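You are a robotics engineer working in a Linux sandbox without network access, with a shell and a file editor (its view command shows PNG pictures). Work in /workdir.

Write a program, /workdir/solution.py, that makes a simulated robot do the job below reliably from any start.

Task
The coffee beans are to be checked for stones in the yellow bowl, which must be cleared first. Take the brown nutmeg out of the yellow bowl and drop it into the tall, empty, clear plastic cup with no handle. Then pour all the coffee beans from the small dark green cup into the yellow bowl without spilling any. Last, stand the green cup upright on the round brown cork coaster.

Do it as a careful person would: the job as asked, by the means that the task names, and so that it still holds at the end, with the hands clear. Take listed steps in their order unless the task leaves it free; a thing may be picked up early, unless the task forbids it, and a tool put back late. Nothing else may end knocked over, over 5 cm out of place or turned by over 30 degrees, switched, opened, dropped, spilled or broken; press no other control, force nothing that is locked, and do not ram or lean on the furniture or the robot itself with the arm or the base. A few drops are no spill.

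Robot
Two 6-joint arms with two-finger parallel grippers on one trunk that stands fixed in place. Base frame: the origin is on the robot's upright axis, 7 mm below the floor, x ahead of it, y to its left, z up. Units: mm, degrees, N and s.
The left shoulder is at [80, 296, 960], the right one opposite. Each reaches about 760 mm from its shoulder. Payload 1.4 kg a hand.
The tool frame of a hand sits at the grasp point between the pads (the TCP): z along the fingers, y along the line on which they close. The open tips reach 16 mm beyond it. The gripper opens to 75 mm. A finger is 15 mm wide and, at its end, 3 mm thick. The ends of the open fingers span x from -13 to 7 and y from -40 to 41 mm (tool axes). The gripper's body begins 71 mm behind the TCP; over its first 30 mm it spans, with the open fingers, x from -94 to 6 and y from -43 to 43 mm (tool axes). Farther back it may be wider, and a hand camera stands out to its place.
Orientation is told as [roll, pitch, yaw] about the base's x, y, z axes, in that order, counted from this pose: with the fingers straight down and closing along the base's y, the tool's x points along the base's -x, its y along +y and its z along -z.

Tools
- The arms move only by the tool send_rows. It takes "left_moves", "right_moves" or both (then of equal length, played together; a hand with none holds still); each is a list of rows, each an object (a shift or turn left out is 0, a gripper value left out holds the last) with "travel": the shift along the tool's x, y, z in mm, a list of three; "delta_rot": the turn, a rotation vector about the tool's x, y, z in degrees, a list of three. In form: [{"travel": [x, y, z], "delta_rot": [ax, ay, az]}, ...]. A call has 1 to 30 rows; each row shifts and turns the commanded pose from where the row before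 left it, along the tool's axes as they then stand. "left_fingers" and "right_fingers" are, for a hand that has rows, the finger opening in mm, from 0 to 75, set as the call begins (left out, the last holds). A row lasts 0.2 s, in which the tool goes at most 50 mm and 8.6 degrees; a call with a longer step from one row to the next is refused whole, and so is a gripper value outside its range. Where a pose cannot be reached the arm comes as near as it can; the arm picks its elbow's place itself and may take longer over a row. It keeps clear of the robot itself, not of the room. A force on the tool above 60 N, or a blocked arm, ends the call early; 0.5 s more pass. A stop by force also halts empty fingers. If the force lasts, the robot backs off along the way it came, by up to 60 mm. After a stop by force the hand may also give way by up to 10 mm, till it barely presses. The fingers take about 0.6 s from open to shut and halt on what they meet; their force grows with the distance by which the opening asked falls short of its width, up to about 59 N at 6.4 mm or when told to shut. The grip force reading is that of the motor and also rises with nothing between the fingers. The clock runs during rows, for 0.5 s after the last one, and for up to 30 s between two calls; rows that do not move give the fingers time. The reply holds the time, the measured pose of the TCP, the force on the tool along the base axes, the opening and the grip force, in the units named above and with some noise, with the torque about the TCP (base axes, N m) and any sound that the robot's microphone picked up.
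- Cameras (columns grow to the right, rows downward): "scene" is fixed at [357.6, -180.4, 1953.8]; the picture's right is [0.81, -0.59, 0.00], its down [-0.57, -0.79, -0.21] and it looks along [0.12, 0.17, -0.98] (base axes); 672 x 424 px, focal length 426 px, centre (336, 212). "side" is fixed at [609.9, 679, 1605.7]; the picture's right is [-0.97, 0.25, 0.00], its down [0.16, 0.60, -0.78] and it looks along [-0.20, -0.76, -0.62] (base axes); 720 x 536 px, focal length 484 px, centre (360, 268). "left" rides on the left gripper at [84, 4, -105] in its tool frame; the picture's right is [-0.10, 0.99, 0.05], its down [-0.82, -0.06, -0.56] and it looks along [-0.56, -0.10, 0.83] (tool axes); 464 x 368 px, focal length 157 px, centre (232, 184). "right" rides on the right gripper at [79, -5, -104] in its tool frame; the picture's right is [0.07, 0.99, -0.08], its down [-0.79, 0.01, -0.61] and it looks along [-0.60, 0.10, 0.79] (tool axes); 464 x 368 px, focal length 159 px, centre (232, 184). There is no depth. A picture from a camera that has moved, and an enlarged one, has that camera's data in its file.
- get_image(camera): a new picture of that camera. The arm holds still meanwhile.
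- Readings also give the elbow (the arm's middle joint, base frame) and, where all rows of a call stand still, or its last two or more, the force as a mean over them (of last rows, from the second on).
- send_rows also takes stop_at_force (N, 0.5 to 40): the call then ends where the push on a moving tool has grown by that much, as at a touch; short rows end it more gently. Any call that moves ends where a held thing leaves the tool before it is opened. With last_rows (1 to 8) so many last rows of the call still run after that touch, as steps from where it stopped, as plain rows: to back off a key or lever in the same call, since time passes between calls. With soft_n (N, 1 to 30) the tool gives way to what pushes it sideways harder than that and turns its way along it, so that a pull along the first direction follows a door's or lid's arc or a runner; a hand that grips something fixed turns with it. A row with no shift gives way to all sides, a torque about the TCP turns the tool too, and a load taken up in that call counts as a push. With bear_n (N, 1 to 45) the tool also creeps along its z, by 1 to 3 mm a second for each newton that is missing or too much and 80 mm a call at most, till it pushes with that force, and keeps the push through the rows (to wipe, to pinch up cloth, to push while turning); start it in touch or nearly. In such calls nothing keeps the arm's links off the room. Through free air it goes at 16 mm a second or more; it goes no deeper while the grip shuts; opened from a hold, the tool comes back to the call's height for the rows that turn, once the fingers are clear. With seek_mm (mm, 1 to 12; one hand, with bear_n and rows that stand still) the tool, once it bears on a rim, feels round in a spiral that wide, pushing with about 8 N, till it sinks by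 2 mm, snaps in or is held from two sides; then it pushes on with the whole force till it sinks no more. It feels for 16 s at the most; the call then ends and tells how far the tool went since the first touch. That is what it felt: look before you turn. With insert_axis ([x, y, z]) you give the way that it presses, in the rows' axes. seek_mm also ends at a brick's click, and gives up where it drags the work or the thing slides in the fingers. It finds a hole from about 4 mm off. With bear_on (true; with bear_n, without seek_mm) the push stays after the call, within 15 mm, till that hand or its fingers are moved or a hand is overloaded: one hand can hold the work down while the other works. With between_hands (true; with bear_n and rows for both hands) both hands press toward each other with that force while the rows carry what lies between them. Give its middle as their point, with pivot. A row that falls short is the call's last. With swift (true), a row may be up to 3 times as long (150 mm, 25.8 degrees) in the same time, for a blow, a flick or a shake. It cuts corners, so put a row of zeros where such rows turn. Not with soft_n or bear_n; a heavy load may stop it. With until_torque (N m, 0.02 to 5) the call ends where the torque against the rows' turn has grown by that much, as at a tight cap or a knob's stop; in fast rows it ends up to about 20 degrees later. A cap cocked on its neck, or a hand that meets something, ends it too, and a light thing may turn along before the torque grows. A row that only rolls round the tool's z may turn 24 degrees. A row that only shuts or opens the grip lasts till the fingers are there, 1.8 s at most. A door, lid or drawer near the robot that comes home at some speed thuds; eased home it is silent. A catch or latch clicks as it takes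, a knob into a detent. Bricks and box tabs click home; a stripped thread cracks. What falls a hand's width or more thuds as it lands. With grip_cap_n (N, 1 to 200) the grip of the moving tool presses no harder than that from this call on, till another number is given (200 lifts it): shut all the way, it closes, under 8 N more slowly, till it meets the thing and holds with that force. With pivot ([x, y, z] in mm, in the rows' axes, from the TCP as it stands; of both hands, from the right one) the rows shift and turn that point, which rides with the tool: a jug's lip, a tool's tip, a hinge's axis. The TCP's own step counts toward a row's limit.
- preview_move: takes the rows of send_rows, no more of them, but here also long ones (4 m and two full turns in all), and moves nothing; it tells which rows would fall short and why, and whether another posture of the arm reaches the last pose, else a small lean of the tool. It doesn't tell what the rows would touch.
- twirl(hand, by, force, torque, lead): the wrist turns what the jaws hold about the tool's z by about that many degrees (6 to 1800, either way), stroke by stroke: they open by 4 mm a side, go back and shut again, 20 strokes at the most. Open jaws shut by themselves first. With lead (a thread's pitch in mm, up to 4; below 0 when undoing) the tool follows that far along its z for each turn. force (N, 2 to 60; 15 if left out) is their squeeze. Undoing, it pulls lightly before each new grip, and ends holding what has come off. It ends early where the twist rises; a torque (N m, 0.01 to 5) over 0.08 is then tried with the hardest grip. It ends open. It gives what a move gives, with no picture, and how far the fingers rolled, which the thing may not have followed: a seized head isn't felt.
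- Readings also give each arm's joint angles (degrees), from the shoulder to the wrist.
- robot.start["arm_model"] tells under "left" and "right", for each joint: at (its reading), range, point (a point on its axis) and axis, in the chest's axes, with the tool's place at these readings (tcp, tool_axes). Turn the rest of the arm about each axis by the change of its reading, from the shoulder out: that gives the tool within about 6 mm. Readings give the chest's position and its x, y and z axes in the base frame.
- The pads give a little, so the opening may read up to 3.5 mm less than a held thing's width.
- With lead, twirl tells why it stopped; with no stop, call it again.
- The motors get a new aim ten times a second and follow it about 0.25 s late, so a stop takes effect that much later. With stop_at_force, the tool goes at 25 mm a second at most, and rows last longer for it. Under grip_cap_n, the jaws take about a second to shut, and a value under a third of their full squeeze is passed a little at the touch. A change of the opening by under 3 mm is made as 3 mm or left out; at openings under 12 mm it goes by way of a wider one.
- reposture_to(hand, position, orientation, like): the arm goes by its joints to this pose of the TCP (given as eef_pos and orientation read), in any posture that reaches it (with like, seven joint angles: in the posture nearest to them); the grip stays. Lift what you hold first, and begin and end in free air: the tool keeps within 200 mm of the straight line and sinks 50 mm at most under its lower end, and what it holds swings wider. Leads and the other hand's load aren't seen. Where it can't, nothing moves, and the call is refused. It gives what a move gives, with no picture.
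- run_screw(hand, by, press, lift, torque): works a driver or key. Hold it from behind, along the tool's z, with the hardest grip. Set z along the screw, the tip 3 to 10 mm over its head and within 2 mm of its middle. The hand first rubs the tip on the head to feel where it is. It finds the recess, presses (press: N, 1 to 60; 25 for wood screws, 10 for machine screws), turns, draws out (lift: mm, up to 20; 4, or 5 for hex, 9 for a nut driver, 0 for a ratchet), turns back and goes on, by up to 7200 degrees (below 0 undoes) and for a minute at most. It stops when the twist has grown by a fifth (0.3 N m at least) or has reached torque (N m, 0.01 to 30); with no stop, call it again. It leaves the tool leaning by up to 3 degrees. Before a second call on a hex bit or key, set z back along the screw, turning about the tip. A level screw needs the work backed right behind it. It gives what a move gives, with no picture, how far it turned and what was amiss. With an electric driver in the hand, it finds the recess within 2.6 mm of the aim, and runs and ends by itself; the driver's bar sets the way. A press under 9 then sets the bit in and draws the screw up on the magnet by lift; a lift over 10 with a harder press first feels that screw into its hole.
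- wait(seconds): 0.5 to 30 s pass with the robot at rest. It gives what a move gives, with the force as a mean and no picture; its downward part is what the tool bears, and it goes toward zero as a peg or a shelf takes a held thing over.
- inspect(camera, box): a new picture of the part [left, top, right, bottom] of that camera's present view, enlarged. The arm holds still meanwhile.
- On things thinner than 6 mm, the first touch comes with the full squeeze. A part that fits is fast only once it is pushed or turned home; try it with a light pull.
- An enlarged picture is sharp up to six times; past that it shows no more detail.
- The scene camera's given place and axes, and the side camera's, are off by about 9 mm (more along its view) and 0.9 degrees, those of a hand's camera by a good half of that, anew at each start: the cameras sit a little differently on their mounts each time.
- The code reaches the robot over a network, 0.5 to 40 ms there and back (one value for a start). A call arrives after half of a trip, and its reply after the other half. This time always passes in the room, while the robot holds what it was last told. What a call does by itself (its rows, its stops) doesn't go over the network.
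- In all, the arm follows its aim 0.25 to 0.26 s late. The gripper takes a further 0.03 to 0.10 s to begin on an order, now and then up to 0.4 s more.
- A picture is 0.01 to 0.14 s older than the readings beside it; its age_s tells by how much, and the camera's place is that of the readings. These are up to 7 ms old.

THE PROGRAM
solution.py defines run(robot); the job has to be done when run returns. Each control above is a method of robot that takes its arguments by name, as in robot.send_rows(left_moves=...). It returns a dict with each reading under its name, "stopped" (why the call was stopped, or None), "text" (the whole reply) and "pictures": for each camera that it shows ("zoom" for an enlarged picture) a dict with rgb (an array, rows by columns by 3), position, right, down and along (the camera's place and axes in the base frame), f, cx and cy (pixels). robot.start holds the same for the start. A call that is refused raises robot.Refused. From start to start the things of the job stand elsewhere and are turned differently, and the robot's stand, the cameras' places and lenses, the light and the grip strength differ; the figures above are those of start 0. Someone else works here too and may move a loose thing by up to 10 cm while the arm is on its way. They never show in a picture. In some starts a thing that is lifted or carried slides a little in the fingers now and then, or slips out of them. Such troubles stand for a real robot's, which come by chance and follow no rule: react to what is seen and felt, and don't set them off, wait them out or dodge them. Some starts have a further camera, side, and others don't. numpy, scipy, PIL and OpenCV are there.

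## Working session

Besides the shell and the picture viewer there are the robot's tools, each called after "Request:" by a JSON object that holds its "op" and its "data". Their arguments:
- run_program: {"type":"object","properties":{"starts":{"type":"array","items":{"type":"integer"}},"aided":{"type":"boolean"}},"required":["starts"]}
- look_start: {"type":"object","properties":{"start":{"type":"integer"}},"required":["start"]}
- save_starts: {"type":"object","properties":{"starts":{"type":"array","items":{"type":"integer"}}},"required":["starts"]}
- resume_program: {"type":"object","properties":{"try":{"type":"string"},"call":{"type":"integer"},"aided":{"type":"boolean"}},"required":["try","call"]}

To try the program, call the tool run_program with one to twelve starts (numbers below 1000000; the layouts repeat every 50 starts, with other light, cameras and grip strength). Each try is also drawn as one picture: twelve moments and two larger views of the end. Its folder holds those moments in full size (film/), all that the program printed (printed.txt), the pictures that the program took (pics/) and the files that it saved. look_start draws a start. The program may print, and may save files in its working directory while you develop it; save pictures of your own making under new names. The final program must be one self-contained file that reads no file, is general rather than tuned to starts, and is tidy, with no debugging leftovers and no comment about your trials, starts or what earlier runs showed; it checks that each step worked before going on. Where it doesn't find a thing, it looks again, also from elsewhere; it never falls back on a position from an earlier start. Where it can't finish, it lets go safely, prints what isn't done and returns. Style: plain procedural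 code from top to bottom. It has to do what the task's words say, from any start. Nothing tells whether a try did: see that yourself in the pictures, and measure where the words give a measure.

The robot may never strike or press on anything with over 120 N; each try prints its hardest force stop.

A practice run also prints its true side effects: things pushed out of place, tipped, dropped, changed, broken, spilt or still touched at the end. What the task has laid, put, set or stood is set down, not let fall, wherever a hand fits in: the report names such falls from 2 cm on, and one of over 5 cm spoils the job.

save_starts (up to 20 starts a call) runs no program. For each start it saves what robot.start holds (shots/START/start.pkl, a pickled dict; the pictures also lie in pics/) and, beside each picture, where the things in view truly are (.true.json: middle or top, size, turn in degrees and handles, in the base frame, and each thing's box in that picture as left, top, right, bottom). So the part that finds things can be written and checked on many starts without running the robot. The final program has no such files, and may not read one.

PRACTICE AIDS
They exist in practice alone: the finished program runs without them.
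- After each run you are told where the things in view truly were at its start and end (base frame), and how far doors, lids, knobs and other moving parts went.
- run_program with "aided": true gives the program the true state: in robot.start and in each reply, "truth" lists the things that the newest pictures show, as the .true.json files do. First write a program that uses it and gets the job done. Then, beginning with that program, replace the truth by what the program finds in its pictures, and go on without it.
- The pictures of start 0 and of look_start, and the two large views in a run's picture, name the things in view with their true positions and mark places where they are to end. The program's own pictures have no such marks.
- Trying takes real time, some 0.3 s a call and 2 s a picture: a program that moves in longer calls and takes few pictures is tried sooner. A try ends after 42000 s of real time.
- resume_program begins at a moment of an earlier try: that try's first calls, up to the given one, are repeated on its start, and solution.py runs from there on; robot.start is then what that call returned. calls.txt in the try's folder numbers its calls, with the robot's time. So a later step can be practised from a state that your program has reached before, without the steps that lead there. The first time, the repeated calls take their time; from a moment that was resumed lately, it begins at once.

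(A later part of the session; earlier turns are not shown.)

```bash
cd /workdir/dev && ls && cat b.sh && wc -l kin.py vis.py act.py plan.py steps.py && cat steps.py
```

```text
act.py
an.py
an2.py
b.sh
calib.pkl
calib.py
common.py
e2.py
e3.py
e4.py
e5.py
ed.py
exp_base.py
fr.py
fr2.py
fr3.py
harness.py
inject.py
kin.py
lg.sh
m.png
m0.png
m1.png
mode.py
mont.py
off.py
part.py
plan.py
reg.pkl
reg.py
search.py
sel.py
shape.py
show.py
sm.sh
stats.py
steps.py
steps_old.py
t10.py
t11.py
t12.py
t13.py
t14.py
t15.py
t16.py
t17.py
t18.pkl
t18.py
t19.py
t2.py
t20.py
t21.py
t22.py
t23.py
t24.py
t25.py
t26.py
t27.py
t28.py
t29.py
t3.py
t4.py
t5.py
t6.py
t7.py
t7b.py
t8.py
t9.py
t_scene.py
vis.py
cd /workdir/dev; cat kin.py vis.py act.py plan.py steps.py $1 > ../solution.py; python3 -m py_compile ../solution.py
  112 kin.py
  346 vis.py
  287 act.py
  310 plan.py
  512 steps.py
 1567 total


# ---------------------------------------------------------------- finding things

def apart(job, name, other):
    return np.linalg.norm((foot(job, name) - foot(job, other))[:2])


def surroundings(job, name, radius):
    return foot(job, name) + body([(radius, 0.0), (radius, 60.0)])


def landmarks(job, name):
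    """A thing and the other round things that stand on the counter."""
    return [name] + [other for other in PROFILES if other != name and other in job["known"]]


def home_pose(job, hand, heading=0, lean=27):
    """The reading at which a hand is drawn back, out of the fixed cameras' way, and its own camera overlooks the counter."""
    return job["arms"][hand]["base"] + [210, 0, 140], attitude(heading, lean)


def go_home(job, hand, heading=0, lean=27):
    home = home_pose(job, hand, heading, lean)
    if len(straight(job["aims"][hand], home)) > 1:
        travel(job, hand, *as_true(job, hand, *home))


def clear_hands(job, heading=0):
    for hand in HANDS:
        if hand != job["holder"] and not holds_nutmeg(job, hand):
            go_home(job, hand, heading)


def find(job, name):
    """Look for a thing: closely where it was, then all over the counter, with one camera after another."""
    parts = [np.array([580, y, table_height(job)]) + CIRCLE * 240 for y in (0, -300, 300)]
    views = [surroundings(job, name, 170)] * (name in job["known"]) + [None] * (name != "nutmeg") + parts
    for camera in job["fixed"] + ["right", "left"]:
        for around in [None] if camera in HANDS else views:
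            sighting = look(job, camera, landmarks(job, name), around)["shows"].get(name)
            if sighting:
                return sighting
    return None


def search(job, name):
    """Find a thing, if need be with the empty hands out of the fixed cameras' way and turned to look from elsewhere."""
    sighting = find(job, name)
    for heading in (35, -35, 0):
        if sighting is None:
            job["covariance"] = loosened(job["covariance"], name, [200, 200, SIZE_SPREAD[name]])
            clear_hands(job, heading)
            sighting = find(job, name)
    return sighting


def raise_hand(job, hand):
    """Bring a hand home by way of the free air straight above it."""
    tcp, axes = job["aims"][hand]
    shoulder = job["arms"][hand]["base"][2]
    risen = (np.r_[tcp[:2], max(tcp[2], shoulder)], axes)
    leant = (np.r_[tcp[:2], shoulder + 90], attitude(heading_to(job, hand, tcp), 20))
    send(job, hand, straight((tcp, axes), risen) + straight(risen, leant) + straight(leant, home_pose(job, hand)))


def calibrate_mount(job, hand):
    """Learn how the hand camera sits, turning the hand till each fingertip has stood out from its background."""
    tips = {}
    for heading, lean in ((0, 27), (10, 35), (-10, 22), (20, 22), (-20, 35), (0, 45), (30, 30)):
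        go_home(job, hand, heading, lean)
        tips.update(sight_tips(job, hand))
        shift = fit_mount(tips.values()) if len(tips) > 1 else None
        if shift is not None and len(tips) == 3:
            break
    if shift is not None:
        job["mounts"][hand] = shift


def survey(job):
    """Raise the hands over the counter, find the things, and learn how the hand cameras sit."""
    for hand in HANDS:
        raise_hand(job, hand)
    look(job, "scene", list(PROFILES))
    for name in ("bowl", "cup", "coaster", "shaker"):
        if not search(job, name):
            return False
    for hand in HANDS:
        calibrate_mount(job, hand)
        look(job, hand, list(PROFILES))
    map_clutter(job, look(job, "scene", landmarks(job, "shaker")))
    return True


def look_closely(job, hand, name):
    """Look at a thing and its neighbours, from above and from a hand. Gives the names of what was seen."""
    neighbours = landmarks(job, name) + ["shaker"] * (name != "shaker")
    seen = list(look(job, "scene", neighbours, surroundings(job, name, 170))["shows"])
    return seen + list(look(job, hand, landmarks(job, name))["shows"])


def approach(job, hand, name, planner):
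    """Go to a plan's start, look at the thing from there and plan anew, till the plan stands. Gives the plan or None."""
    plan = planner()
    for _ in range(4):
        if plan["cost"] == np.inf or not travel(job, hand, *plan["start"]):
            break
        if name not in look_closely(job, hand, name) and not find(job, name):
            break
        if job["holder"] == hand and not measure_held_cup(job):
            break
        plan = planner()
        if plan["cost"] < np.inf and len(straight(hand_pose(job, hand), plan["start"], 40, 16)) == 1:
            return plan
    return None


def shift_seen(job, hand, name):
    """Look at a thing once more, and tell how far it or a neighbour lies from where it was thought to be, as the hand reads it."""
    def places():
        return np.array([foot(job, thing) for thing in (name, "bowl", "shaker")]) - job["mean"][SLOTS[hand]][3:]

    before = places()
    look_closely(job, hand, name)
    return np.linalg.norm(places() - before, axis=1).max()


def rise(job, hand, height):
    tcp, axes = hand_pose(job, hand)
    return move(job, hand, *within_reach(job, hand, tcp + height * UP, axes), within=12)


# ---------------------------------------------------------------- the nutmeg

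def holds_nutmeg(job, hand):
    return 15 < opening(job, hand) < 38 and job["reply"][hand + "_grasp_force"] > 3


def find_nutmeg(job, finder):
    """The nutmeg's sighting in the bowl, else wherever the finder sees it, else None."""
    forget(job, "nutmeg", BOWL_FLOOR)
    find(job, "bowl")
    sighting = look(job, "scene", ["nutmeg", "bowl"], surroundings(job, "bowl", 110))["shows"].get("nutmeg") or finder(job, "nutmeg")
    if apart(job, "nutmeg", "bowl") > 60:
        job["heights"]["nutmeg"] = 0.0
    return sighting


def take_nutmeg(job, hand, squared):
    """Grip the nutmeg and lift it. Tells whether it is held."""
    def planner():
        return plan_nutmeg_grip(job, hand, foot(job, "nutmeg"), squared)

    set_fingers(job, hand, NUTMEG_OPENING)
    tcp, axes = planner()["start"]
    lift = lift_needed(job, *robot_balls(job, hand, tcp, axes, tool_balls(job, hand)), 16, stray=STRAY)
    if lift > 0 and travel(job, hand, *within_reach(job, hand, tcp + lift * UP, axes)):
        find(job, "shaker")
    plan = approach(job, hand, "nutmeg", planner)
    if plan is None:
        return False
    beside, axes = plan["goal"][0] - foot(job, "nutmeg"), plan["goal"][1]
    if (move(job, hand, *within_reach(job, hand, plan["goal"][0] + 45 * UP, axes), 20, within=12)
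            and shift_seen(job, hand, "nutmeg") < 20
            and move(job, hand, foot(job, "nutmeg") + beside + 22 * UP, axes, within=6)
            and move(job, hand, foot(job, "nutmeg") + beside, axes, 6, corrections=0)):
        set_fingers(job, hand, 0, GRIP_FORCE, rows=5)
        if not holds_nutmeg(job, hand):
            set_fingers(job, hand, NUTMEG_OPENING)
    rise(job, hand, 25)
    move(job, hand, *plan["start"], 20, corrections=0)
    return holds_nutmeg(job, hand)


def release_nutmeg(job, hand, plan):
    """Lower the held nutmeg to a plan's goal and let it go there."""
    if plan is None or not holds_nutmeg(job, hand):
        return False
    ready = move(job, hand, *plan["start"], within=10) and move(job, hand, *plan["goal"], within=10) and holds_nutmeg(job, hand)
    if ready:
        set_fingers(job, hand, 42, rows=4)
    move(job, hand, *plan["start"], 15, corrections=0)
    return ready


def drop_nutmeg(job, hand):
    """Let the held nutmeg go at the mouth of the tall clear cup."""
    for _ in range(3):
        if not holds_nutmeg(job, hand) or not search(job, "shaker"):
            break
        if release_nutmeg(job, hand, approach(job, hand, "shaker", lambda: plan_drop(job, hand))):
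            return True
    return False


def put_nutmeg_back(job, hand):
    """Lay the held nutmeg on the floor of the bowl."""
    plan = approach(job, hand, "bowl", lambda: plan_nutmeg_grip(job, hand, foot(job, "bowl") + (BOWL_FLOOR + 3) * UP, 0))
    return release_nutmeg(job, hand, plan)


def nutmeg_in_shaker(job):
    """Tells whether the nutmeg shows on the floor of the tall clear cup."""
    for camera in job["fixed"]:
        picture = look(job, camera, ["shaker"], surroundings(job, "shaker", 60))
        if veiled_nutmeg(picture, foot(job, "shaker") + (BOWL_FLOOR + NUTMEG_MIDDLE) * UP):
            return True
    return False


def clear_bowl(job):
    """Take the nutmeg out of the bowl and drop it into the tall clear cup."""
    dropped, misses = False, dict.fromkeys(HANDS, 0)
    for _ in range(7):
        # The cup's frosted wall can hide the nutmeg: let go at its mouth and seen nowhere else, it is inside.
        sighting = find_nutmeg(job, find if dropped else search)
        if sighting is None:
            break
        find(job, "shaker")
        if apart(job, "nutmeg", "shaker") < 42:
            return True
        grips = {hand: plan_nutmeg_grip(job, hand, foot(job, "nutmeg"), sighting["turn"]) for hand in HANDS}
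        hand = min(HANDS, key=lambda side: grips[side]["cost"] + plan_drop(job, side)["cost"] + 25 * misses[side] ** 2)
        if take_nutmeg(job, hand, sighting["turn"]):
            dropped = drop_nutmeg(job, hand)
        else:
            misses[hand] += 1
        if holds_nutmeg(job, hand) and not put_nutmeg_back(job, hand):
            break
        go_home(job, hand)
        if dropped and nutmeg_in_shaker(job):
            break
    return dropped


# ---------------------------------------------------------------- taking the green cup and setting it down

def held_cup_picture(job):
    """An enlarged picture of the held cup, and the pose in which the cup is expected."""
    hand, held = job["holder"], job["held"]
    tcp, axes = hand_pose(job, hand)
    expected = np.r_[tcp + axes @ held[:3], axes @ held[3:]]
    picture = prepared(job, hand, shoot(job, hand, placed([(55, -15), (55, 80)], expected)))
    return dict(picture, hidden=hand_shadow(job, hand, picture, False)), expected


def holds_cup(job):
    """Tells whether the cup is in the fingers. If it has left them, they open and rise clear of it."""
    hand = job["holder"]
    if hand and not 50 < opening(job, hand) < 73.5:
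        job["holder"] = job["held"] = None
        set_fingers(job, hand, 75)
        rise(job, hand, 60)
        find(job, "cup")
    return job["holder"] is not None


def measure_held_cup(job):
    """See how the cup sits in the fingers, as it may slide there. Tells whether it is still held."""
    if not holds_cup(job):
        return False
    picture, expected = held_cup_picture(job)
    tcp, axes = hand_pose(job, job["holder"])
    for contour in coloured_patches(picture, "cup", 0.035 * picture["f"])[:1]:
        fit = fit_outline(picture, "cup", contour, unit(expected[3:]), 0.1)
        if fit and fit["match"] > 0.75 and 0.9 < fit["fill"] < 1.3:
            rim = job["held"][:3] + CUP_HEIGHT * job["held"][3:]
            slid = axes.T @ (fit["pose"][:3] + CUP_HEIGHT * unit(fit["pose"][3:]) - tcp) - rim
            tipped = axes.T @ unit(fit["pose"][3:]) - job["held"][3:]
            side_on = np.sin(np.radians(angle_between(picture["position"] - expected[:3], expected[3:])))
            if abs(slid[1]) < 4 and np.linalg.norm(slid) < 45:
                trust = np.array([1, 0, 1]) * (1 if np.linalg.norm(slid) > 10 else 0.6)
                axis = unit(job["held"][3:] + trust * side_on * tipped)
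                job["held"] = np.r_[rim + trust * slid - CUP_HEIGHT * axis, axis]
    return True


def grip_is_firm(job):
    """Tells whether the pads still lie on the middle of the cup's wall, so that it can be tipped."""
    base, axis = job["held"][:3], job["held"][3:]
    return 33 < -base @ axis < 61 and np.linalg.norm(np.cross(base, axis)) < 15


def take_cup(job, hand, held):
    """Grip the standing cup and lift it. Tells whether it is held."""
    set_fingers(job, hand, 75)
    plan = approach(job, hand, "cup", lambda: plan_standing(job, hand, held, foot(job, "cup")))
    if plan is None:
        return False
    tcp, axes = plan["goal"]
    for back, leeway in ((48, 25), (0, 12)):
        there = move(job, hand, tcp - back * axes[:, 2], axes, within=8, corrections=0)
        if not look(job, hand, ["cup"], surroundings(job, "cup", 62))["shows"]:
            look(job, hand, ["cup"])
        tcp = foot(job, "cup") - axes @ held[:3]
        if not there or np.linalg.norm(tcp - back * axes[:, 2] - hand_pose(job, hand)[0]) > leeway + 8:
            back_off(job, hand, 50 - back)
            return False
        move(job, hand, tcp - back * axes[:, 2], axes)
    set_fingers(job, hand, 0, GRIP_FORCE, rows=5)
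    tcp, axes = hand_pose(job, hand)
    job["holder"], job["held"] = hand, np.r_[axes.T @ (foot(job, "cup") - tcp), axes.T @ UP] * [1, 0, 1, 1, 0, 1]
    forget(job, "cup")
    if holds_cup(job):
        rise(job, hand, 28)
    return measure_held_cup(job)


def back_off(job, hand, length):
    """Draw the open fingers back along themselves, then upward."""
    tcp, axes = hand_pose(job, hand)
    move(job, hand, tcp - length * axes[:, 2] + 4 * UP, axes, 8, corrections=0)
    move(job, hand, *within_reach(job, hand, tcp - (length + 10) * axes[:, 2] + 40 * UP, axes), 15, corrections=0)


def cup_clearance(job, level):
    """How high the held cup's foot is above a level."""
    tcp, axes = hand_pose(job, job["holder"])
    return (tcp + axes @ job["held"][:3])[2] - table_height(job) - level


def lower_and_let_go(job, level):
    """Lower the held cup onto a level till it sinks no more, and let go. Tells whether it came to rest there."""
    hand = job["holder"]
    tcp, axes = as_true(job, hand, *job["aims"][hand])
    above = cup_clearance(job, level)
    move(job, hand, tcp - above * UP, axes, 4, corrections=0)
    for depth in above + np.arange(4, 29, 4):
        before = hand_pose(job, hand)[0][2]
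        move(job, hand, tcp - depth * UP, axes, 2.5, corrections=0)
        if not holds_cup(job):
            break
        if before - hand_pose(job, hand)[0][2] < 1.2 and hand_pose(job, hand)[0][2] > tcp[2] - depth + 3:
            set_fingers(job, hand, 75, rows=3)
            job["holder"], job["held"], job["heights"]["cup"] = None, None, level
            job["aims"][hand] = read_pose(job["reply"], hand)
            back_off(job, hand, 50)
            look(job, hand, landmarks(job, "cup"))
            return True
    rise(job, hand, 40)
    return False


def set_cup_down(job, spot=None):
    """Stand the held cup on a spot of the counter, or else on the coaster, and let go."""
    hand = job["holder"]

    def planner():
        return plan_standing(job, hand, job["held"], foot(job, "coaster") + COASTER_TOP * UP if spot is None else spot)

    plan = approach(job, hand, "coaster" if spot is None else "bowl", planner)
    if plan is None:
        return False
    level = COASTER_TOP if spot is None else 0.0
    if move(job, hand, plan["goal"][0] + 18 * UP, plan["goal"][1], 15, within=6):
        return lower_and_let_go(job, level)
    if holds_cup(job):
        if 26 < cup_clearance(job, level) < 45:  # held up on the way down: the cup hangs lower than it was seen to
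            job["held"][:3] -= hand_pose(job, hand)[1].T @ UP * cup_clearance(job, level)
        rise(job, hand, 25)
    return False


def all_grips():
    return [(0, hand, grip_pose(*grip)) for hand in HANDS for grip in POURING_GRIPS + REACHING_GRIPS]


def choose_grip(job, options):
    """The cheapest of some (cost, hand, grip) with which the cup can be taken where it stands; None if there is none."""
    priced = [(cost + plan_standing(job, hand, held, foot(job, "cup"))["cost"], hand, held) for cost, hand, held in options]
    return min((option for option in priced if option[0] < np.inf), key=lambda option: option[0], default=None)


def choose_stopover(job, hand, held, options):
    """Cost and place of the best spot to stand the cup on, so that it can be taken anew with one of some (cost, hand, grip)."""
    spots = free_spots(job)
    origin = hand_pose(job, hand)[0] if job["holder"] else foot(job, "cup")
    cost = standing_poses(job, hand, held, spots)[0].min(1) + 0.04 * np.linalg.norm(spots - origin, axis=1)
    cost += np.min([price + standing_poses(job, taker, grip, spots)[0].min(1) for price, taker, grip in options], 0)
    return cost.min(), spots[cost.argmin()]


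def park_cup(job, options):
    """Stand the held cup on the bare counter, where it can be taken anew with one of some (cost, hand, grip)."""
    return set_cup_down(job, choose_stopover(job, job["holder"], job["held"], options)[1])


def get_cup(job, options):
    """Take the cup with one of some (cost, hand, grip); where none will do, bring it nearer instead."""
    choice = choose_grip(job, options)
    if choice is None or choice[0] > min(option[0] for option in options) + 60:
        carrier = choose_grip(job, all_grips())
        cost = choose_stopover(job, *carrier[1:], options)[0] if carrier else np.inf
        if cost < np.inf and (choice is None or carrier[0] + cost + 20 < choice[0]):
            if take_cup(job, *carrier[1:]):
                park_cup(job, options)
            return False
    return choice is not None and take_cup(job, *choice[1:])


# ---------------------------------------------------------------- the beans and the coaster

def pour(job):
    """Tip the held cup slowly over the bowl and back again. Tells whether it went all the way."""
    hand = job["holder"]
    plan = approach(job, hand, "bowl", lambda: plan_pour(job, hand, job["held"]))
    if plan is None or not grip_is_firm(job) or not move(job, hand, *plan["poses"][0], within=8):
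        return False
    bowl, early, late = foot(job, "bowl"), plan["poses"][:22], plan["poses"][21:]
    poured = follow(job, hand, early[::3]) and shift_seen(job, hand, "bowl") < 20
    if poured:
        late = [(tcp + foot(job, "bowl") - bowl, axes) for tcp, axes in late]
        poured = follow(job, hand, late[:12:2] + late[12:] + late[-1:] * 6) and follow(job, hand, late[::-4])
    if holds_cup(job):
        travel(job, hand, *plan["start"])
    return poured


def beans_left(job):
    """Hold the cup upright over where it stood, and see whether beans show in it."""
    hand = job["holder"]
    plan = plan_standing(job, hand, job["held"], foot(job, "cup"))
    if plan["cost"] == np.inf or not travel(job, hand, *within_reach(job, hand, plan["goal"][0] + 45 * UP, plan["goal"][1])):
        return False
    picture, expected = held_cup_picture(job)
    return angle_between(picture["position"] - expected[:3], expected[3:]) < 25 and bean_area(picture, expected) > 25


def pour_beans(job):
    """Pour all the beans from the green cup into the bowl."""
    pours = 0
    for _ in range(9):
        clear_hands(job)
        if not search(job, "bowl") or not (holds_cup(job) or search(job, "cup")):
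            break
        held = grip_pose(*POURING_GRIPS[0])
        options = [(plan_pour(job, hand, held)["cost"] + 15 * (hand == "right"), hand, held) for hand in HANDS]
        if job["holder"] and not (grip_is_firm(job) and plan_pour(job, job["holder"], job["held"])["cost"] < np.inf):
            park_cup(job, options)
        elif (job["holder"] or get_cup(job, options)) and pour(job) and holds_cup(job):
            pours += 1
            if not beans_left(job):
                return True
            if pours == 3:
                print("Not sure that the green cup is empty: something dark still shows in it after three pours.")
                return True
    return False


def off_centre(job):
    """How far the standing cup is from the middle of the coaster, which may show under it or elsewhere."""
    middle = None
    for camera in job["fixed"] if apart(job, "cup", "coaster") < 90 else []:
        picture = look(job, camera, landmarks(job, "cup"), surroundings(job, "cup", 130))
        if "cup" in picture["shows"]:
            middle = sight_under(picture, foot(job, "cup"), PROFILES["coaster"][0][0] * job["mean"][SLOTS["coaster"]][2])
            break
    if middle is not None:
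        job["mean"][SLOTS["coaster"]][:2] = middle[:2]
    if middle is None or apart(job, "cup", "coaster") > 60:
        find(job, "coaster")
    return apart(job, "cup", "coaster")


def stand_cup(job):
    """Stand the green cup upright on the middle of the coaster."""
    for attempt in range(9):
        if holds_cup(job) and not search(job, "coaster"):
            park_cup(job, all_grips())
        if not holds_cup(job):
            clear_hands(job)
            if not search(job, "cup"):
                break
            if off_centre(job) < 12 + attempt and job["heights"]["cup"] > 0:
                return True
        spot = foot(job, "coaster") + COASTER_TOP * UP
        options = [(plan_standing(job, hand, held, spot)["cost"], hand, held) for _, hand, held in all_grips()]
        if job["holder"] or get_cup(job, options):
            if plan_standing(job, job["holder"], job["held"], spot)["cost"] < min(option[0] for option in options) + 60:
                set_cup_down(job)
            else:
                park_cup(job, options)
    return False


def let_go(job):
    """Set down whatever is still held, and take the hands away."""
    for _ in range(3):
        if holds_cup(job):
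            park_cup(job, all_grips())
        for hand in HANDS:
            if holds_nutmeg(job, hand):
                put_nutmeg_back(job, hand)
    clear_hands(job)


def run(robot):
    job = new_job(robot)
    steps = [(survey, "finding the bowl, the two cups and the coaster"),
             (clear_bowl, "moving the nutmeg from the bowl into the tall clear cup"),
             (pour_beans, "pouring the beans into the bowl"),
             (stand_cup, "standing the green cup on the coaster")]
    try:
        while steps and steps[0][0](job):
            steps.pop(0)
    except robot.Refused as refusal:
        print("A call was refused:", refusal)
        for hand in HANDS:
            job["aims"][hand] = job["sent"][hand] = read_pose(job["reply"], hand)
    if steps:
        print("Not done:", "; ".join(what for _, what in steps))
    let_go(job)
```

```bash
cd /workdir/dev && cat kin.py vis.py
```

```text
from functools import partial

import cv2
import numpy as np
from scipy import ndimage
from scipy.optimize import least_squares
from scipy.spatial.transform import Rotation

UP = np.array([0.0, 0.0, 1.0])
FINGERS_DOWN = np.diag([-1.0, 1.0, -1.0])
HANDS = ("left", "right")


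def unit(vector):
    return vector / np.linalg.norm(vector)


def angle_between(a, b):
    return np.degrees(np.arccos(np.clip(unit(a) @ unit(b), -1, 1)))


def turn(vector):
    """Rotation matrix of a rotation vector in degrees."""
    return Rotation.from_rotvec(np.asarray(vector, float), degrees=True).as_matrix()


def turn_of(matrix):
    """Rotation vector in degrees of a rotation matrix."""
    return Rotation.from_matrix(matrix).as_rotvec(degrees=True)


def about(axis, degrees):
    """Rotation matrices about one axis, for an angle or an array of angles."""
    vectors = np.multiply.outer(degrees, axis)
    return turn(vectors.reshape(-1, 3)).reshape(np.shape(degrees) + (3, 3))


def attitude(heading, lean):
    """Tool axes: fingers down, leant forward, then turned to the heading. Leant forward, the camera is below the fingers."""
    return about(UP, heading) @ about([0, -1, 0], lean) @ FINGERS_DOWN


def read_pose(reply, hand):
    axes = Rotation.from_euler("xyz", reply[hand + "_orientation"], degrees=True).as_matrix() @ FINGERS_DOWN
    return np.array(reply[hand + "_eef_pos"], float), axes


def build_arm(start, hand):
    """Link lengths, joint zeros and joint ranges of one arm, from the robot's own model."""
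    model = start["arm_model"][hand]
    used = [i for i, axis in enumerate(model["axis"]) if any(axis)]
    chest = np.array(start["chest position"], float)
    point = np.array(model["point"], float)[used] + chest
    axis = np.array(model["axis"], float)[used]
    tcp, axes = np.array(model["tcp"], float) + chest, np.array(model["tool_axes"], float).T
    wrist = point[5] + axis[5] * ((point[4] - point[5]) @ axis[5])
    ahead = np.cross(axis[1], UP)
    chain = [point[1], point[2], point[3], wrist]
    arm = {
        "base": np.array([point[0][0], point[0][1], point[1][2]]),
        "shoulder": (point[1] - point[0]) @ ahead,
        "links": [np.linalg.norm(np.cross(b - a, axis[1])) for a, b in zip(chain, chain[1:])],
        "wrist": axes.T @ (wrist - tcp),
        "sign": np.sign([axis[0][2], 1, 1, 1, axis[4] @ np.cross(axes[:, 2], axis[1]), axis[5] @ axes[:, 2]]),
        "zero": np.zeros(6),
        "range": np.array(model["range"], float)[used],
    }
    arm["zero"] = np.array(model["at"], float)[used] - solve_arm(arm, tcp, axes)[0]
    return arm


def solve_arm(arm, tcp, axes):
    """Joint angles, spare reach in mm, and the places of elbow, forearm's end, wrist and wrist motor for tool poses."""
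    upper, fore, neck = arm["links"]
    wrist = tcp + axes @ arm["wrist"]
    offset = wrist - arm["base"]
    swing = np.arctan2(offset[..., 1], offset[..., 0])
    ahead = np.stack([np.cos(swing), np.sin(swing), 0 * swing], -1)
    side = np.cross(UP, ahead)
    along = axes[..., 2]
    pitch = np.arctan2(-along[..., 2], (along * ahead).sum(-1)) + np.pi / 2
    splay = np.arcsin(np.clip((along * side).sum(-1), -1, 1))
    neck_way = ahead * np.sin(pitch)[..., None] + UP * np.cos(pitch)[..., None]
    hinge = np.cross(side, neck_way)
    roll = np.arctan2(-(axes[..., 1] * hinge).sum(-1), (axes[..., 0] * hinge).sum(-1))
    cuff = wrist - neck * neck_way
    shoulder = arm["base"] + arm["shoulder"] * ahead
    out, high = ((cuff - shoulder) * ahead).sum(-1), (cuff - shoulder)[..., 2]
    span = np.hypot(out, high)
    bend = np.arccos(np.clip((span ** 2 - upper ** 2 - fore ** 2) / (2 * upper * fore), -1, 1))
    lift = np.arctan2(out, high) - np.arctan2(fore * np.sin(bend), upper + fore * np.cos(bend))
    elbow = shoulder + upper * (ahead * np.sin(lift)[..., None] + UP * np.cos(lift)[..., None])
    angles = np.degrees(np.stack([swing, lift, bend, pitch - lift - bend, splay, roll], -1))
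    return angles * arm["sign"] + arm["zero"], upper + fore - span, np.stack([elbow, cuff, wrist, wrist - 52 * hinge], -2)


def tool_pose(arm, angles):
    """Tool poses for rows of joint angles; the inverse of solve_arm."""
    swing, lift, bend, tip, splay, roll = np.radians((np.atleast_2d(angles) - arm["zero"]) * arm["sign"]).T
    slopes = np.cumsum([lift, bend, tip], 0).T
    out, high = arm["shoulder"] + np.sin(slopes) @ arm["links"], np.cos(slopes) @ arm["links"]
    wrist = arm["base"] + np.stack([out * np.cos(swing), out * np.sin(swing), high], -1)
    neck = Rotation.from_euler("ZY", np.stack([swing, slopes[:, 2]], -1))
    axes = (neck * Rotation.from_euler("XZ", np.stack([-splay, roll], -1))).as_matrix()
    return wrist - axes @ arm["wrist"], axes


def arm_slack(arm, tcp, axes):
    """How far tool poses are from the arm's limits (degrees of a joint or mm of reach); below 0 is out of reach."""
    angles, spare, _ = solve_arm(arm, tcp, axes)
    ends = np.minimum(angles - arm["range"][:, 0], arm["range"][:, 1] - angles).min(-1)
    return np.minimum(ends, spare)


# ---------------------------------------------------------------- pictures

CIRCLE = np.array([[np.cos(a), np.sin(a), 0.0] for a in np.linspace(0, 2 * np.pi, 48, endpoint=False)])
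PROFILES = {
    "bowl": [(85.0, 60.0), (78.0, 45.0), (69.5, 30.0), (59.0, 15.0), (36.0, 0.0)],
    "cup": [(35.2, 65.0), (36.0, 63.3), (28.7, 0.0)],
    "coaster": [(45.0, 6.0), (45.0, 4.0)],
}
SIZE_SPREAD = {"bowl": 0.01, "cup": 0.01, "coaster": 0.06, "shaker": 0.01, "nutmeg": 0.01}
THINGS = tuple(SIZE_SPREAD)
NUTMEG_MIDDLE = 9.0
SHAKER_RINGS = [(44.0, 50.0), (41.0, 3.0)]
SHAKER_TOP = (50.0, 151.0)
BOWL_FLOOR = 4.0
COASTER_TOP = 6.0
CUP_HEIGHT = 65.0
MAP_STEP = 8.0
MAP_CELLS = np.stack(np.meshgrid(np.arange(200, 1000, MAP_STEP), np.arange(-760, 760, MAP_STEP), indexing="ij"), -1)


def body(profile):
    """Points on the surface of a round thing, counted from the middle of its foot."""
    return np.vstack([CIRCLE * radius + UP * height for radius, height in profile])


def camera_axes(picture):
    return np.array([picture["right"], picture["down"], picture["along"]], float)


def project(picture, points):
    """Pixel positions (column, row) of points in the base frame."""
    seen = (np.asarray(points, float) - picture["position"]) @ camera_axes(picture).T
    return picture["f"] * seen[..., :2] / np.maximum(seen[..., 2:], 10.0) + [picture["cx"] - 0.5, picture["cy"] - 0.5]


def rays(picture, pixels):
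    flat = (np.asarray(pixels, float) - [picture["cx"] - 0.5, picture["cy"] - 0.5]) / picture["f"]
    return picture["along"] + flat @ camera_axes(picture)[:2]


def on_level(picture, pixels, height):
    """Where the pixels' rays meet a level plane; rays that miss it end far away."""
    way = rays(picture, pixels)
    drop = max(picture["position"][2] - height, 5.0)
    return picture["position"] + way * drop / np.maximum(-way[..., 2:], 1e-4)


def pixel_grid(picture):
    rows, columns = picture["rgb"].shape[:2]
    return np.dstack(np.meshgrid(np.arange(columns), np.arange(rows)))


def in_picture(picture, pixels, border=0):
    rows, columns = picture["rgb"].shape[:2]
    return ((pixels >= border) & (pixels <= [columns - 1 - border, rows - 1 - border])).all(-1)


def sample(image, pixels):
    """An image's values at pixel positions, 0 outside it."""
    return ndimage.map_coordinates(image, [pixels[..., 1], pixels[..., 0]], order=1)


def in_work_area(points):
    return (points[..., 0] > 280) & (points[..., 0] < 880) & (np.abs(points[..., 1]) < 680)


def true_colours(picture, table):
    """Hue, saturation and brightness after taking out the colour cast and the dimness that the grey counter shows."""
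    smooth = cv2.GaussianBlur(picture["rgb"].astype(np.float32), (0, 0), 0.7)
    spots = on_level(picture, pixel_grid(picture), table)
    greys = smooth[in_work_area(spots) & (spots[..., 0] > 380)]
    greys = greys[(greys.max(1) < 245) & (greys.min(1) > 60) & (greys.min(1) > 0.7 * greys.max(1))]
    if len(greys) > 500:
        cast = np.median(greys / greys.mean(1, keepdims=True), 0)
        smooth *= cast.min() / cast * np.clip(165 / np.median(greys), 1, 1.9)
    return cv2.cvtColor(smooth / 255, cv2.COLOR_RGB2HSV)


def colour_masks(picture, name, reach):
    """The pixels that may belong to a thing, and those of its typical colour; dull ones count within a reach of these."""
    hue, strength, light = np.moveaxis(picture["hsv"], -1, 0)
    if name == "cup":
        green = (hue > 72) & (hue < 175) & (strength > 0.24) & (strength * light > 0.03)
        blue_rim = (hue >= 175) & (hue < 260) & (strength > 0.24) & (light < 0.6)
        way = rays(picture, pixel_grid(picture))
        from_above = -way[..., 2] > 1.2 * np.hypot(way[..., 0], way[..., 1])
        near = cv2.distanceTransform(1 - cv2.medianBlur(green.astype(np.uint8), 5), cv2.DIST_L2, 3) < reach
        beans = (light < 0.2) & from_above & near
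        glossy = (hue > 80) & (hue < 160) & (strength > 0.17) & (light < 0.6) & near
        return green | (blue_rim | beans | glossy) & ~picture["hidden"], green
    if name == "coaster":
        tan = (hue > 15) & (hue < 58) & (strength > 0.26) & (light > 0.42)
        return tan, tan & (strength < 0.65)
    yellow = (hue > 15) & (hue < 64) & (strength > 0.36) & (strength * light > 0.2)
    return yellow, yellow & (strength > 0.62)


def blobs(mask, least):
    """Outer contours of a mask's patches, largest first."""
    mask = cv2.medianBlur(mask.astype(np.uint8), 3)
    contours = cv2.findContours(mask, cv2.RETR_EXTERNAL, cv2.CHAIN_APPROX_NONE)[0]
    return sorted((c[:, 0] for c in contours if cv2.contourArea(c) >= least), key=cv2.contourArea, reverse=True)


def hull_area(pixels):
    return cv2.contourArea(cv2.convexHull(pixels.astype(np.float32)))


def hull_mask(picture, pixels):
    corners = cv2.convexHull(np.clip(np.round(pixels), -9999, 9999).astype(np.int32))
    return cv2.fillConvexPoly(np.zeros(picture["rgb"].shape[:2], np.uint8), corners, 1) > 0


def outside_by(pixels, shape):
    """How far pixels lie outside the convex outline of other pixels."""
    hull = shape[cv2.convexHull(shape.astype(np.float32), returnPoints=False)[:, 0]].astype(float)
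    edges = np.roll(hull, -1, 0) - hull
    normals = np.stack([edges[:, 1], -edges[:, 0]], 1) / (np.linalg.norm(edges, axis=1, keepdims=True) + 1e-9)
    return (pixels @ normals.T - (hull * normals).sum(1)).max(1)


def placed(profile, pose):
    """Surface points of a round thing whose pose is the middle of its foot and the way its axis points."""
    axis = unit(pose[3:])
    across = unit(np.cross(axis, [0.6, 0.8, 0.0]))
    return pose[:3] + body(profile) @ np.array([across, np.cross(axis, across), axis])


def fit_outline(picture, name, contour, axis, axis_spread):
    """Fit a round thing to a contour. Gives its pose, how much of its outline is matched, and the fit's linear model."""
    edge = contour[(outside_by(contour, contour) > -1.2) & in_picture(picture, contour, 2)].astype(float)
    if len(edge) < 12:
        return None
    edge = edge[::max(1, len(edge) // 70)]
    way = rays(picture, (contour.min(0) + contour.max(0)) / 2)
    depth = 400.0
    for _ in range(4):
        pose = np.r_[picture["position"] + way * depth - axis * PROFILES[name][0][1] / 2, axis]
        depth *= np.sqrt(hull_area(project(picture, placed(PROFILES[name], pose))) / hull_area(contour))
    noise = np.hypot(0.5, 0.4 * picture["f"] / max(depth, 50.0))

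    def misfit(change):
        return (outside_by(edge, project(picture, placed(PROFILES[name], pose + change))) + 0.5) / noise

    def softened(change, softness):
        gaps = misfit(change)
        return np.r_[gaps / (1 + gaps ** 2 / 2) ** softness * np.sqrt(20 / len(gaps)), change[3:] / axis_spread]

    scale = [1, 1, 1, 0.02, 0.02, 0.02]
    fit = least_squares(softened, np.zeros(6), args=(0.25,), x_scale=scale, max_nfev=25, ftol=1e-3)
    fit = least_squares(softened, fit.x, args=(0.4,), x_scale=scale, max_nfev=15, ftol=1e-3)
    gaps = misfit(fit.x)
    good = np.abs(gaps) < 2.5
    slopes = np.stack([(misfit(fit.x + step) - gaps) / step.sum() for step in np.diag(scale) * 0.05], 1)
    shape = project(picture, placed(PROFILES[name], pose + fit.x))
    around = contour[np.abs(outside_by(contour, shape) + 0.5) < 3.5 * noise]
    corners = cv2.convexHull(shape.astype(np.float32))[:, 0]
    lengths = np.linalg.norm(np.roll(corners, 1, 0) - corners, axis=1)
    in_view = sample(1 - picture["hidden"].astype(np.float32), (np.roll(corners, 1, 0) + corners) / 2) > 0.5
    length = max(lengths[in_view].sum(), min(0.5 * lengths.sum(), 350))
    areas = [(hull_mask(picture, pixels) & ~picture["hidden"]).sum() + 1 for pixels in (contour, shape)]

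    # Shade and blur shift a whole outline at once, so its points do not count as independent.
    weight = np.sqrt(8 / max(good.sum(), 8))
    gaps, slopes = gaps[good] * weight, slopes[good] * weight
    loose = 1.7 if name == "cup" else 1.0
    common = np.c_[slopes * [0.7, 0.7, 0.7, 0.02 * loose, 0.02 * loose, 0.02 * loose], slopes[:, :3] @ way * depth * 0.012 * loose]
    blunt = np.linalg.inv(np.linalg.cholesky(np.eye(len(gaps)) + common @ common.T + (weight * 0.7 / noise) ** 2))
    return {"pose": pose + fit.x, "eye": picture["position"], "match": 1.1 * len(around) / length,
            "fill": areas[0] / areas[1], "gaps": blunt @ gaps, "slopes": blunt @ slopes}


def coloured_patches(picture, name, reach):
    """Contours of the larger patches that have a thing's colour."""
    possible, typical = colour_masks(picture, name, reach)
    joined = cv2.morphologyEx(possible.astype(np.uint8), cv2.MORPH_CLOSE, np.ones((3, 3), np.uint8))
    share = {"cup": 0.15, "bowl": 0.3, "coaster": 0.7}[name]
    return [contour for contour in blobs(joined, 60)[:14] if typical[hull_mask(picture, contour)].mean() > share]


def grey_share(picture, points):
    """The share of some points at which the picture shows the counter's grey."""
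    grey = (picture["hsv"][..., 1] < 0.24) & (picture["hsv"][..., 2] > 0.24) & ~picture["hidden"]
    return sample(grey.astype(np.float32), project(picture, points)).mean()


def sight_round(picture, name, level, allowed, doubt):
    """Find the bowl, the cup or the coaster standing on a level; doubt is the camera's error in mm and radians."""
    best = None
    for contour in coloured_patches(picture, name, 50 * picture["f"] / max(picture["position"][2] - level, 100.0)):
        if not in_work_area(on_level(picture, contour, level)).any():
            continue
        fit = fit_outline(picture, name, contour, UP, 0.03)
        if fit is None or not allowed(fit["pose"]) or fit["match"] < 0.55 or not 0.7 < fit["fill"] < 1.15:
            continue
        away = fit["pose"][:3] - picture["position"]
        if name != "cup" and angle_between(away + UP * PROFILES[name][0][1], -UP) > 72:
            continue
        if name == "coaster" and grey_share(picture, placed([(56.0, 0.0)], fit["pose"])) < 0.15:
            continue  # a tan patch with no counter round it belongs to the floor or the furniture
        leeway = 8 + doubt[0] + doubt[1] * np.hypot(*away[:2]) + (0.08 + 1.5 * SIZE_SPREAD[name]) * abs(away[2])
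        if abs(fit["pose"][2] - level) < leeway and angle_between(fit["pose"][3:], UP) < 15:
            if best is None or fit["match"] > best["match"]:
                best = fit
    return best


def bearing(picture, middle, height, noise, match):
    """A sighting that tells only the line of sight to a point that is some height above a thing's foot."""
    across = np.linalg.svd([middle - picture["position"]])[2][1:] / noise
    return {"pose": np.r_[middle - UP * height, UP], "eye": picture["position"], "match": match,
            "gaps": np.zeros(2), "slopes": np.c_[across, np.zeros((2, 3))]}


def sight_nutmeg(picture, level, allowed):
    """Find the nutmeg: a compact, sharply bounded patch of its size that is redder than the bowl and the counter."""
    hue, strength, light = np.moveaxis(picture["hsv"], -1, 0)
    ball = 12.5 * (CIRCLE @ about([1, 0, 0], np.arange(0, 180, 30))).reshape(-1, 3)
    best = None
    for yellowest, palest in [(h, s) for h in range(24, 46, 2) for s in (0.22, 0.38)]:
        brown = (hue > 3) & (hue < yellowest) & (strength > palest) & (light > 0.1) & ~picture["hidden"]
        brownish = ((hue > 3) & (hue < yellowest + 3) & (strength > 0.7 * palest)).astype(np.float32)
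        for contour in blobs(brown, 30)[:25]:
            middle = on_level(picture, (contour.min(0) + contour.max(0)) / 2, level + NUTMEG_MIDDLE)
            size = hull_area(contour) / max(hull_area(project(picture, middle + ball)), 1)
            in_view = in_picture(picture, contour, 3).all() and angle_between(picture["position"] - middle, UP) < 60
            if not in_view or not allowed(middle) or not 0.55 < size < 1.7:
                continue
            patch = hull_mask(picture, contour)
            border = sample(brownish, contour.mean(0) + 1.4 * (contour - contour.mean(0))).mean()
            sides = cv2.minAreaRect(contour)[1]
            match = brown[patch].mean() * min(size, 1 / size) ** 0.5 * min(1, 1.5 * min(sides) / max(sides)) * (1 - 0.6 * border)
            vivid = np.percentile((light * strength)[patch], 75) > 0.1 and np.median(strength[patch]) > 0.38
            if vivid and np.median(hue[patch]) > 12 and match > (best["match"] if best else 0.6):
                best = bearing(picture, middle, NUTMEG_MIDDLE, 2.0, match)
                best["turn"] = cv2.minAreaRect(on_level(picture, contour, middle[2])[:, :2].astype(np.float32))[2]
    return best


def veiled_nutmeg(picture, spot):
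    """Tells whether a patch of the nutmeg's size near a spot is both yellower and darker than what lies round it."""
    offsets = np.stack(np.meshgrid(np.arange(-60.0, 61, 2), np.arange(-60.0, 61, 2), 0), -1)[:, :, 0]
    away, pixels = np.linalg.norm(offsets, axis=-1), project(picture, spot + offsets)
    smooth = cv2.GaussianBlur(picture["rgb"].astype(np.float32), (0, 0), picture["f"] / np.linalg.norm(spot - picture["position"]))
    red, green, blue = (sample(smooth[..., k], pixels) for k in range(3))

    def contrast(values, inner, outer):
        return (ndimage.percentile_filter(values, inner, footprint=away[20:41, 20:41] < 9)
                - ndimage.percentile_filter(values, outer, footprint=np.abs(away[20:41, 20:41] - 19) < 1.5))

    return ((contrast((green - blue) / (green + blue + 40), 30, 80) > 0.012) & (contrast(red, 50, 55) < 0) & (away < 32)).any()


def sight_shaker(picture, level, allowed):
    """Find the tall clear cup by the two dark rings round its lower part."""
    grey = cv2.GaussianBlur(picture["rgb"].astype(np.float32).mean(2), (0, 0), 0.6)
    size = 2 * int(6 * picture["f"] / max(picture["position"][2] - level, 150.0)) + 3
    around = cv2.morphologyEx(grey, cv2.MORPH_CLOSE, cv2.getStructuringElement(cv2.MORPH_ELLIPSE, (size, size)))
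    plain = cv2.medianBlur(picture["hsv"][..., 1], 5) < 0.3
    lines = np.clip(1 - grey / (around + 1) - 0.03, 0, 0.3) / 0.3 * (around > 70) * plain
    rings = body(SHAKER_RINGS)[::2]
    spots = np.stack(np.meshgrid(np.arange(300, 820, 3.0), np.arange(-670, 670, 3.0), level), -1).reshape(-1, 3)
    spots = spots[allowed(spots) & in_picture(picture, project(picture, spots)) & ((spots - picture["position"]) @ picture["along"] > 50)]
    best = None
    for first in range(0, len(spots), 8000):
        part = spots[first:first + 8000]
        scores = np.sqrt(sample(lines, project(picture, part[:, None] + rings)).reshape(len(part), 2, -1).mean(2).prod(1))
        if scores.max() > (best["match"] if best else 0.43):
            best = bearing(picture, part[scores.argmax()] + UP * 26, 26, 3.0, scores.max())
    return best


def sight_under(picture, cup, radius):
    """The middle of a coaster of that radius which shows round a standing cup's foot, or None."""
    hue, strength, light = np.moveaxis(picture["hsv"], -1, 0)
    votes = np.where((hue > 15) & (hue < 58) & (strength > 0.28) & (strength < 0.7) & (light > 0.25), 1, -1).astype(np.float32)
    votes[picture["hidden"] | hull_mask(picture, project(picture, cup + body(np.add(PROFILES["cup"], [2, 0]))))] = 0
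    offsets = np.stack(np.meshgrid(np.arange(-120.0, 121), np.arange(-120.0, 121), 0), -1)[:, :, 0]
    away = np.linalg.norm(offsets, axis=-1)
    scores = cv2.filter2D(sample(votes, project(picture, cup + offsets)), -1, np.float32(away < radius)) * (away < 70)
    return cup + offsets.reshape(-1, 3)[scores.argmax()] if scores.max() > 150 else None


def bean_area(picture, pose):
    """How many square mm of the green inside of a cup, seen from above, are covered by something dark brown."""
    per_mm = picture["f"] / np.linalg.norm(pose[:3] - picture["position"])
    red, green, _ = np.moveaxis(cv2.GaussianBlur(picture["rgb"].astype(np.float32), (0, 0), per_mm), -1, 0)
    inside = hull_mask(picture, project(picture, placed([(27.0, CUP_HEIGHT)], pose)))
    return (inside & (red > green) & (red < np.percentile(green[inside], 70))).sum() / per_mm ** 2


def sight(picture, name, level, allowed, doubt):
    """Find a thing on a level, among the places that the function allowed accepts."""
    if name in PROFILES:
        return sight_round(picture, name, level, allowed, doubt)
    return sight_nutmeg(picture, level, allowed) if name == "nutmeg" else sight_shaker(picture, level, allowed)


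# ---------------------------------------------------------------- the estimate of where things and cameras are

SLOTS = {"table": slice(0, 1), "bowl": slice(1, 4), "cup": slice(4, 7), "coaster": slice(7, 10), "shaker": slice(10, 13),
         "nutmeg": slice(13, 16), "scene": slice(16, 22), "side": slice(22, 28), "left": slice(28, 34), "right": slice(34, 40)}


def first_belief(shoulder_height):
    """Mean and covariance of the counter's height, each thing's x, y and size, and each camera's turn and shift."""
    mean, spread = np.zeros(40), np.zeros(40)
    mean[0], spread[0] = shoulder_height - 80, 10
    for name in THINGS:
        mean[SLOTS[name]], spread[SLOTS[name]] = [0, 0, 1], [900, 900, SIZE_SPREAD[name]]
    for camera in ("scene", "side"):
        spread[SLOTS[camera]] = [0.7, 0.7, 0.7, 8, 8, 14]
    for hand in HANDS:
        spread[SLOTS[hand]] = [3, 3, 3, 8, 8, 8]
    return mean, np.diag(spread ** 2)


def corrected(picture, error, pivot):
    """The picture with its camera turned about the pivot and shifted by the camera's error."""
    twist = turn(error[:3])
    right, down, along = camera_axes(picture) @ twist.T
    position = pivot + twist @ (picture["position"] - pivot) + error[3:]
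    return dict(picture, position=position, right=right, down=down, along=along)


def fuse(mean, covariance, camera, pivot, sightings, heights):
    """Update the estimate with one picture's sightings. Gives mean, covariance and how badly they disagreed."""
    before = mean[SLOTS[camera]]
    root = np.linalg.cholesky(covariance)

    def misfit(steps):
        state = mean + root @ steps
        error = state[SLOTS[camera]]
        back = turn(before[:3]) @ turn(error[:3]).T
        parts = [steps]
        for name, fit in sightings.items():
            x, y, size = state[SLOTS[name]]
            foot = back @ (np.array([x, y, state[0] + heights[name]]) - pivot - error[3:]) + pivot + before[3:]
            pose = np.r_[fit["eye"] + (foot - fit["eye"]) / size, back @ UP * np.linalg.norm(fit["pose"][3:])]
            parts.append(fit["gaps"] + fit["slopes"] @ (pose - fit["pose"]))
        return np.concatenate(parts)

    fit = least_squares(misfit, np.zeros(len(mean)), method="lm", max_nfev=400, ftol=1e-4)
    return mean + root @ fit.x, root @ np.linalg.inv(fit.jac.T @ fit.jac) @ root.T, 2 * fit.cost
```

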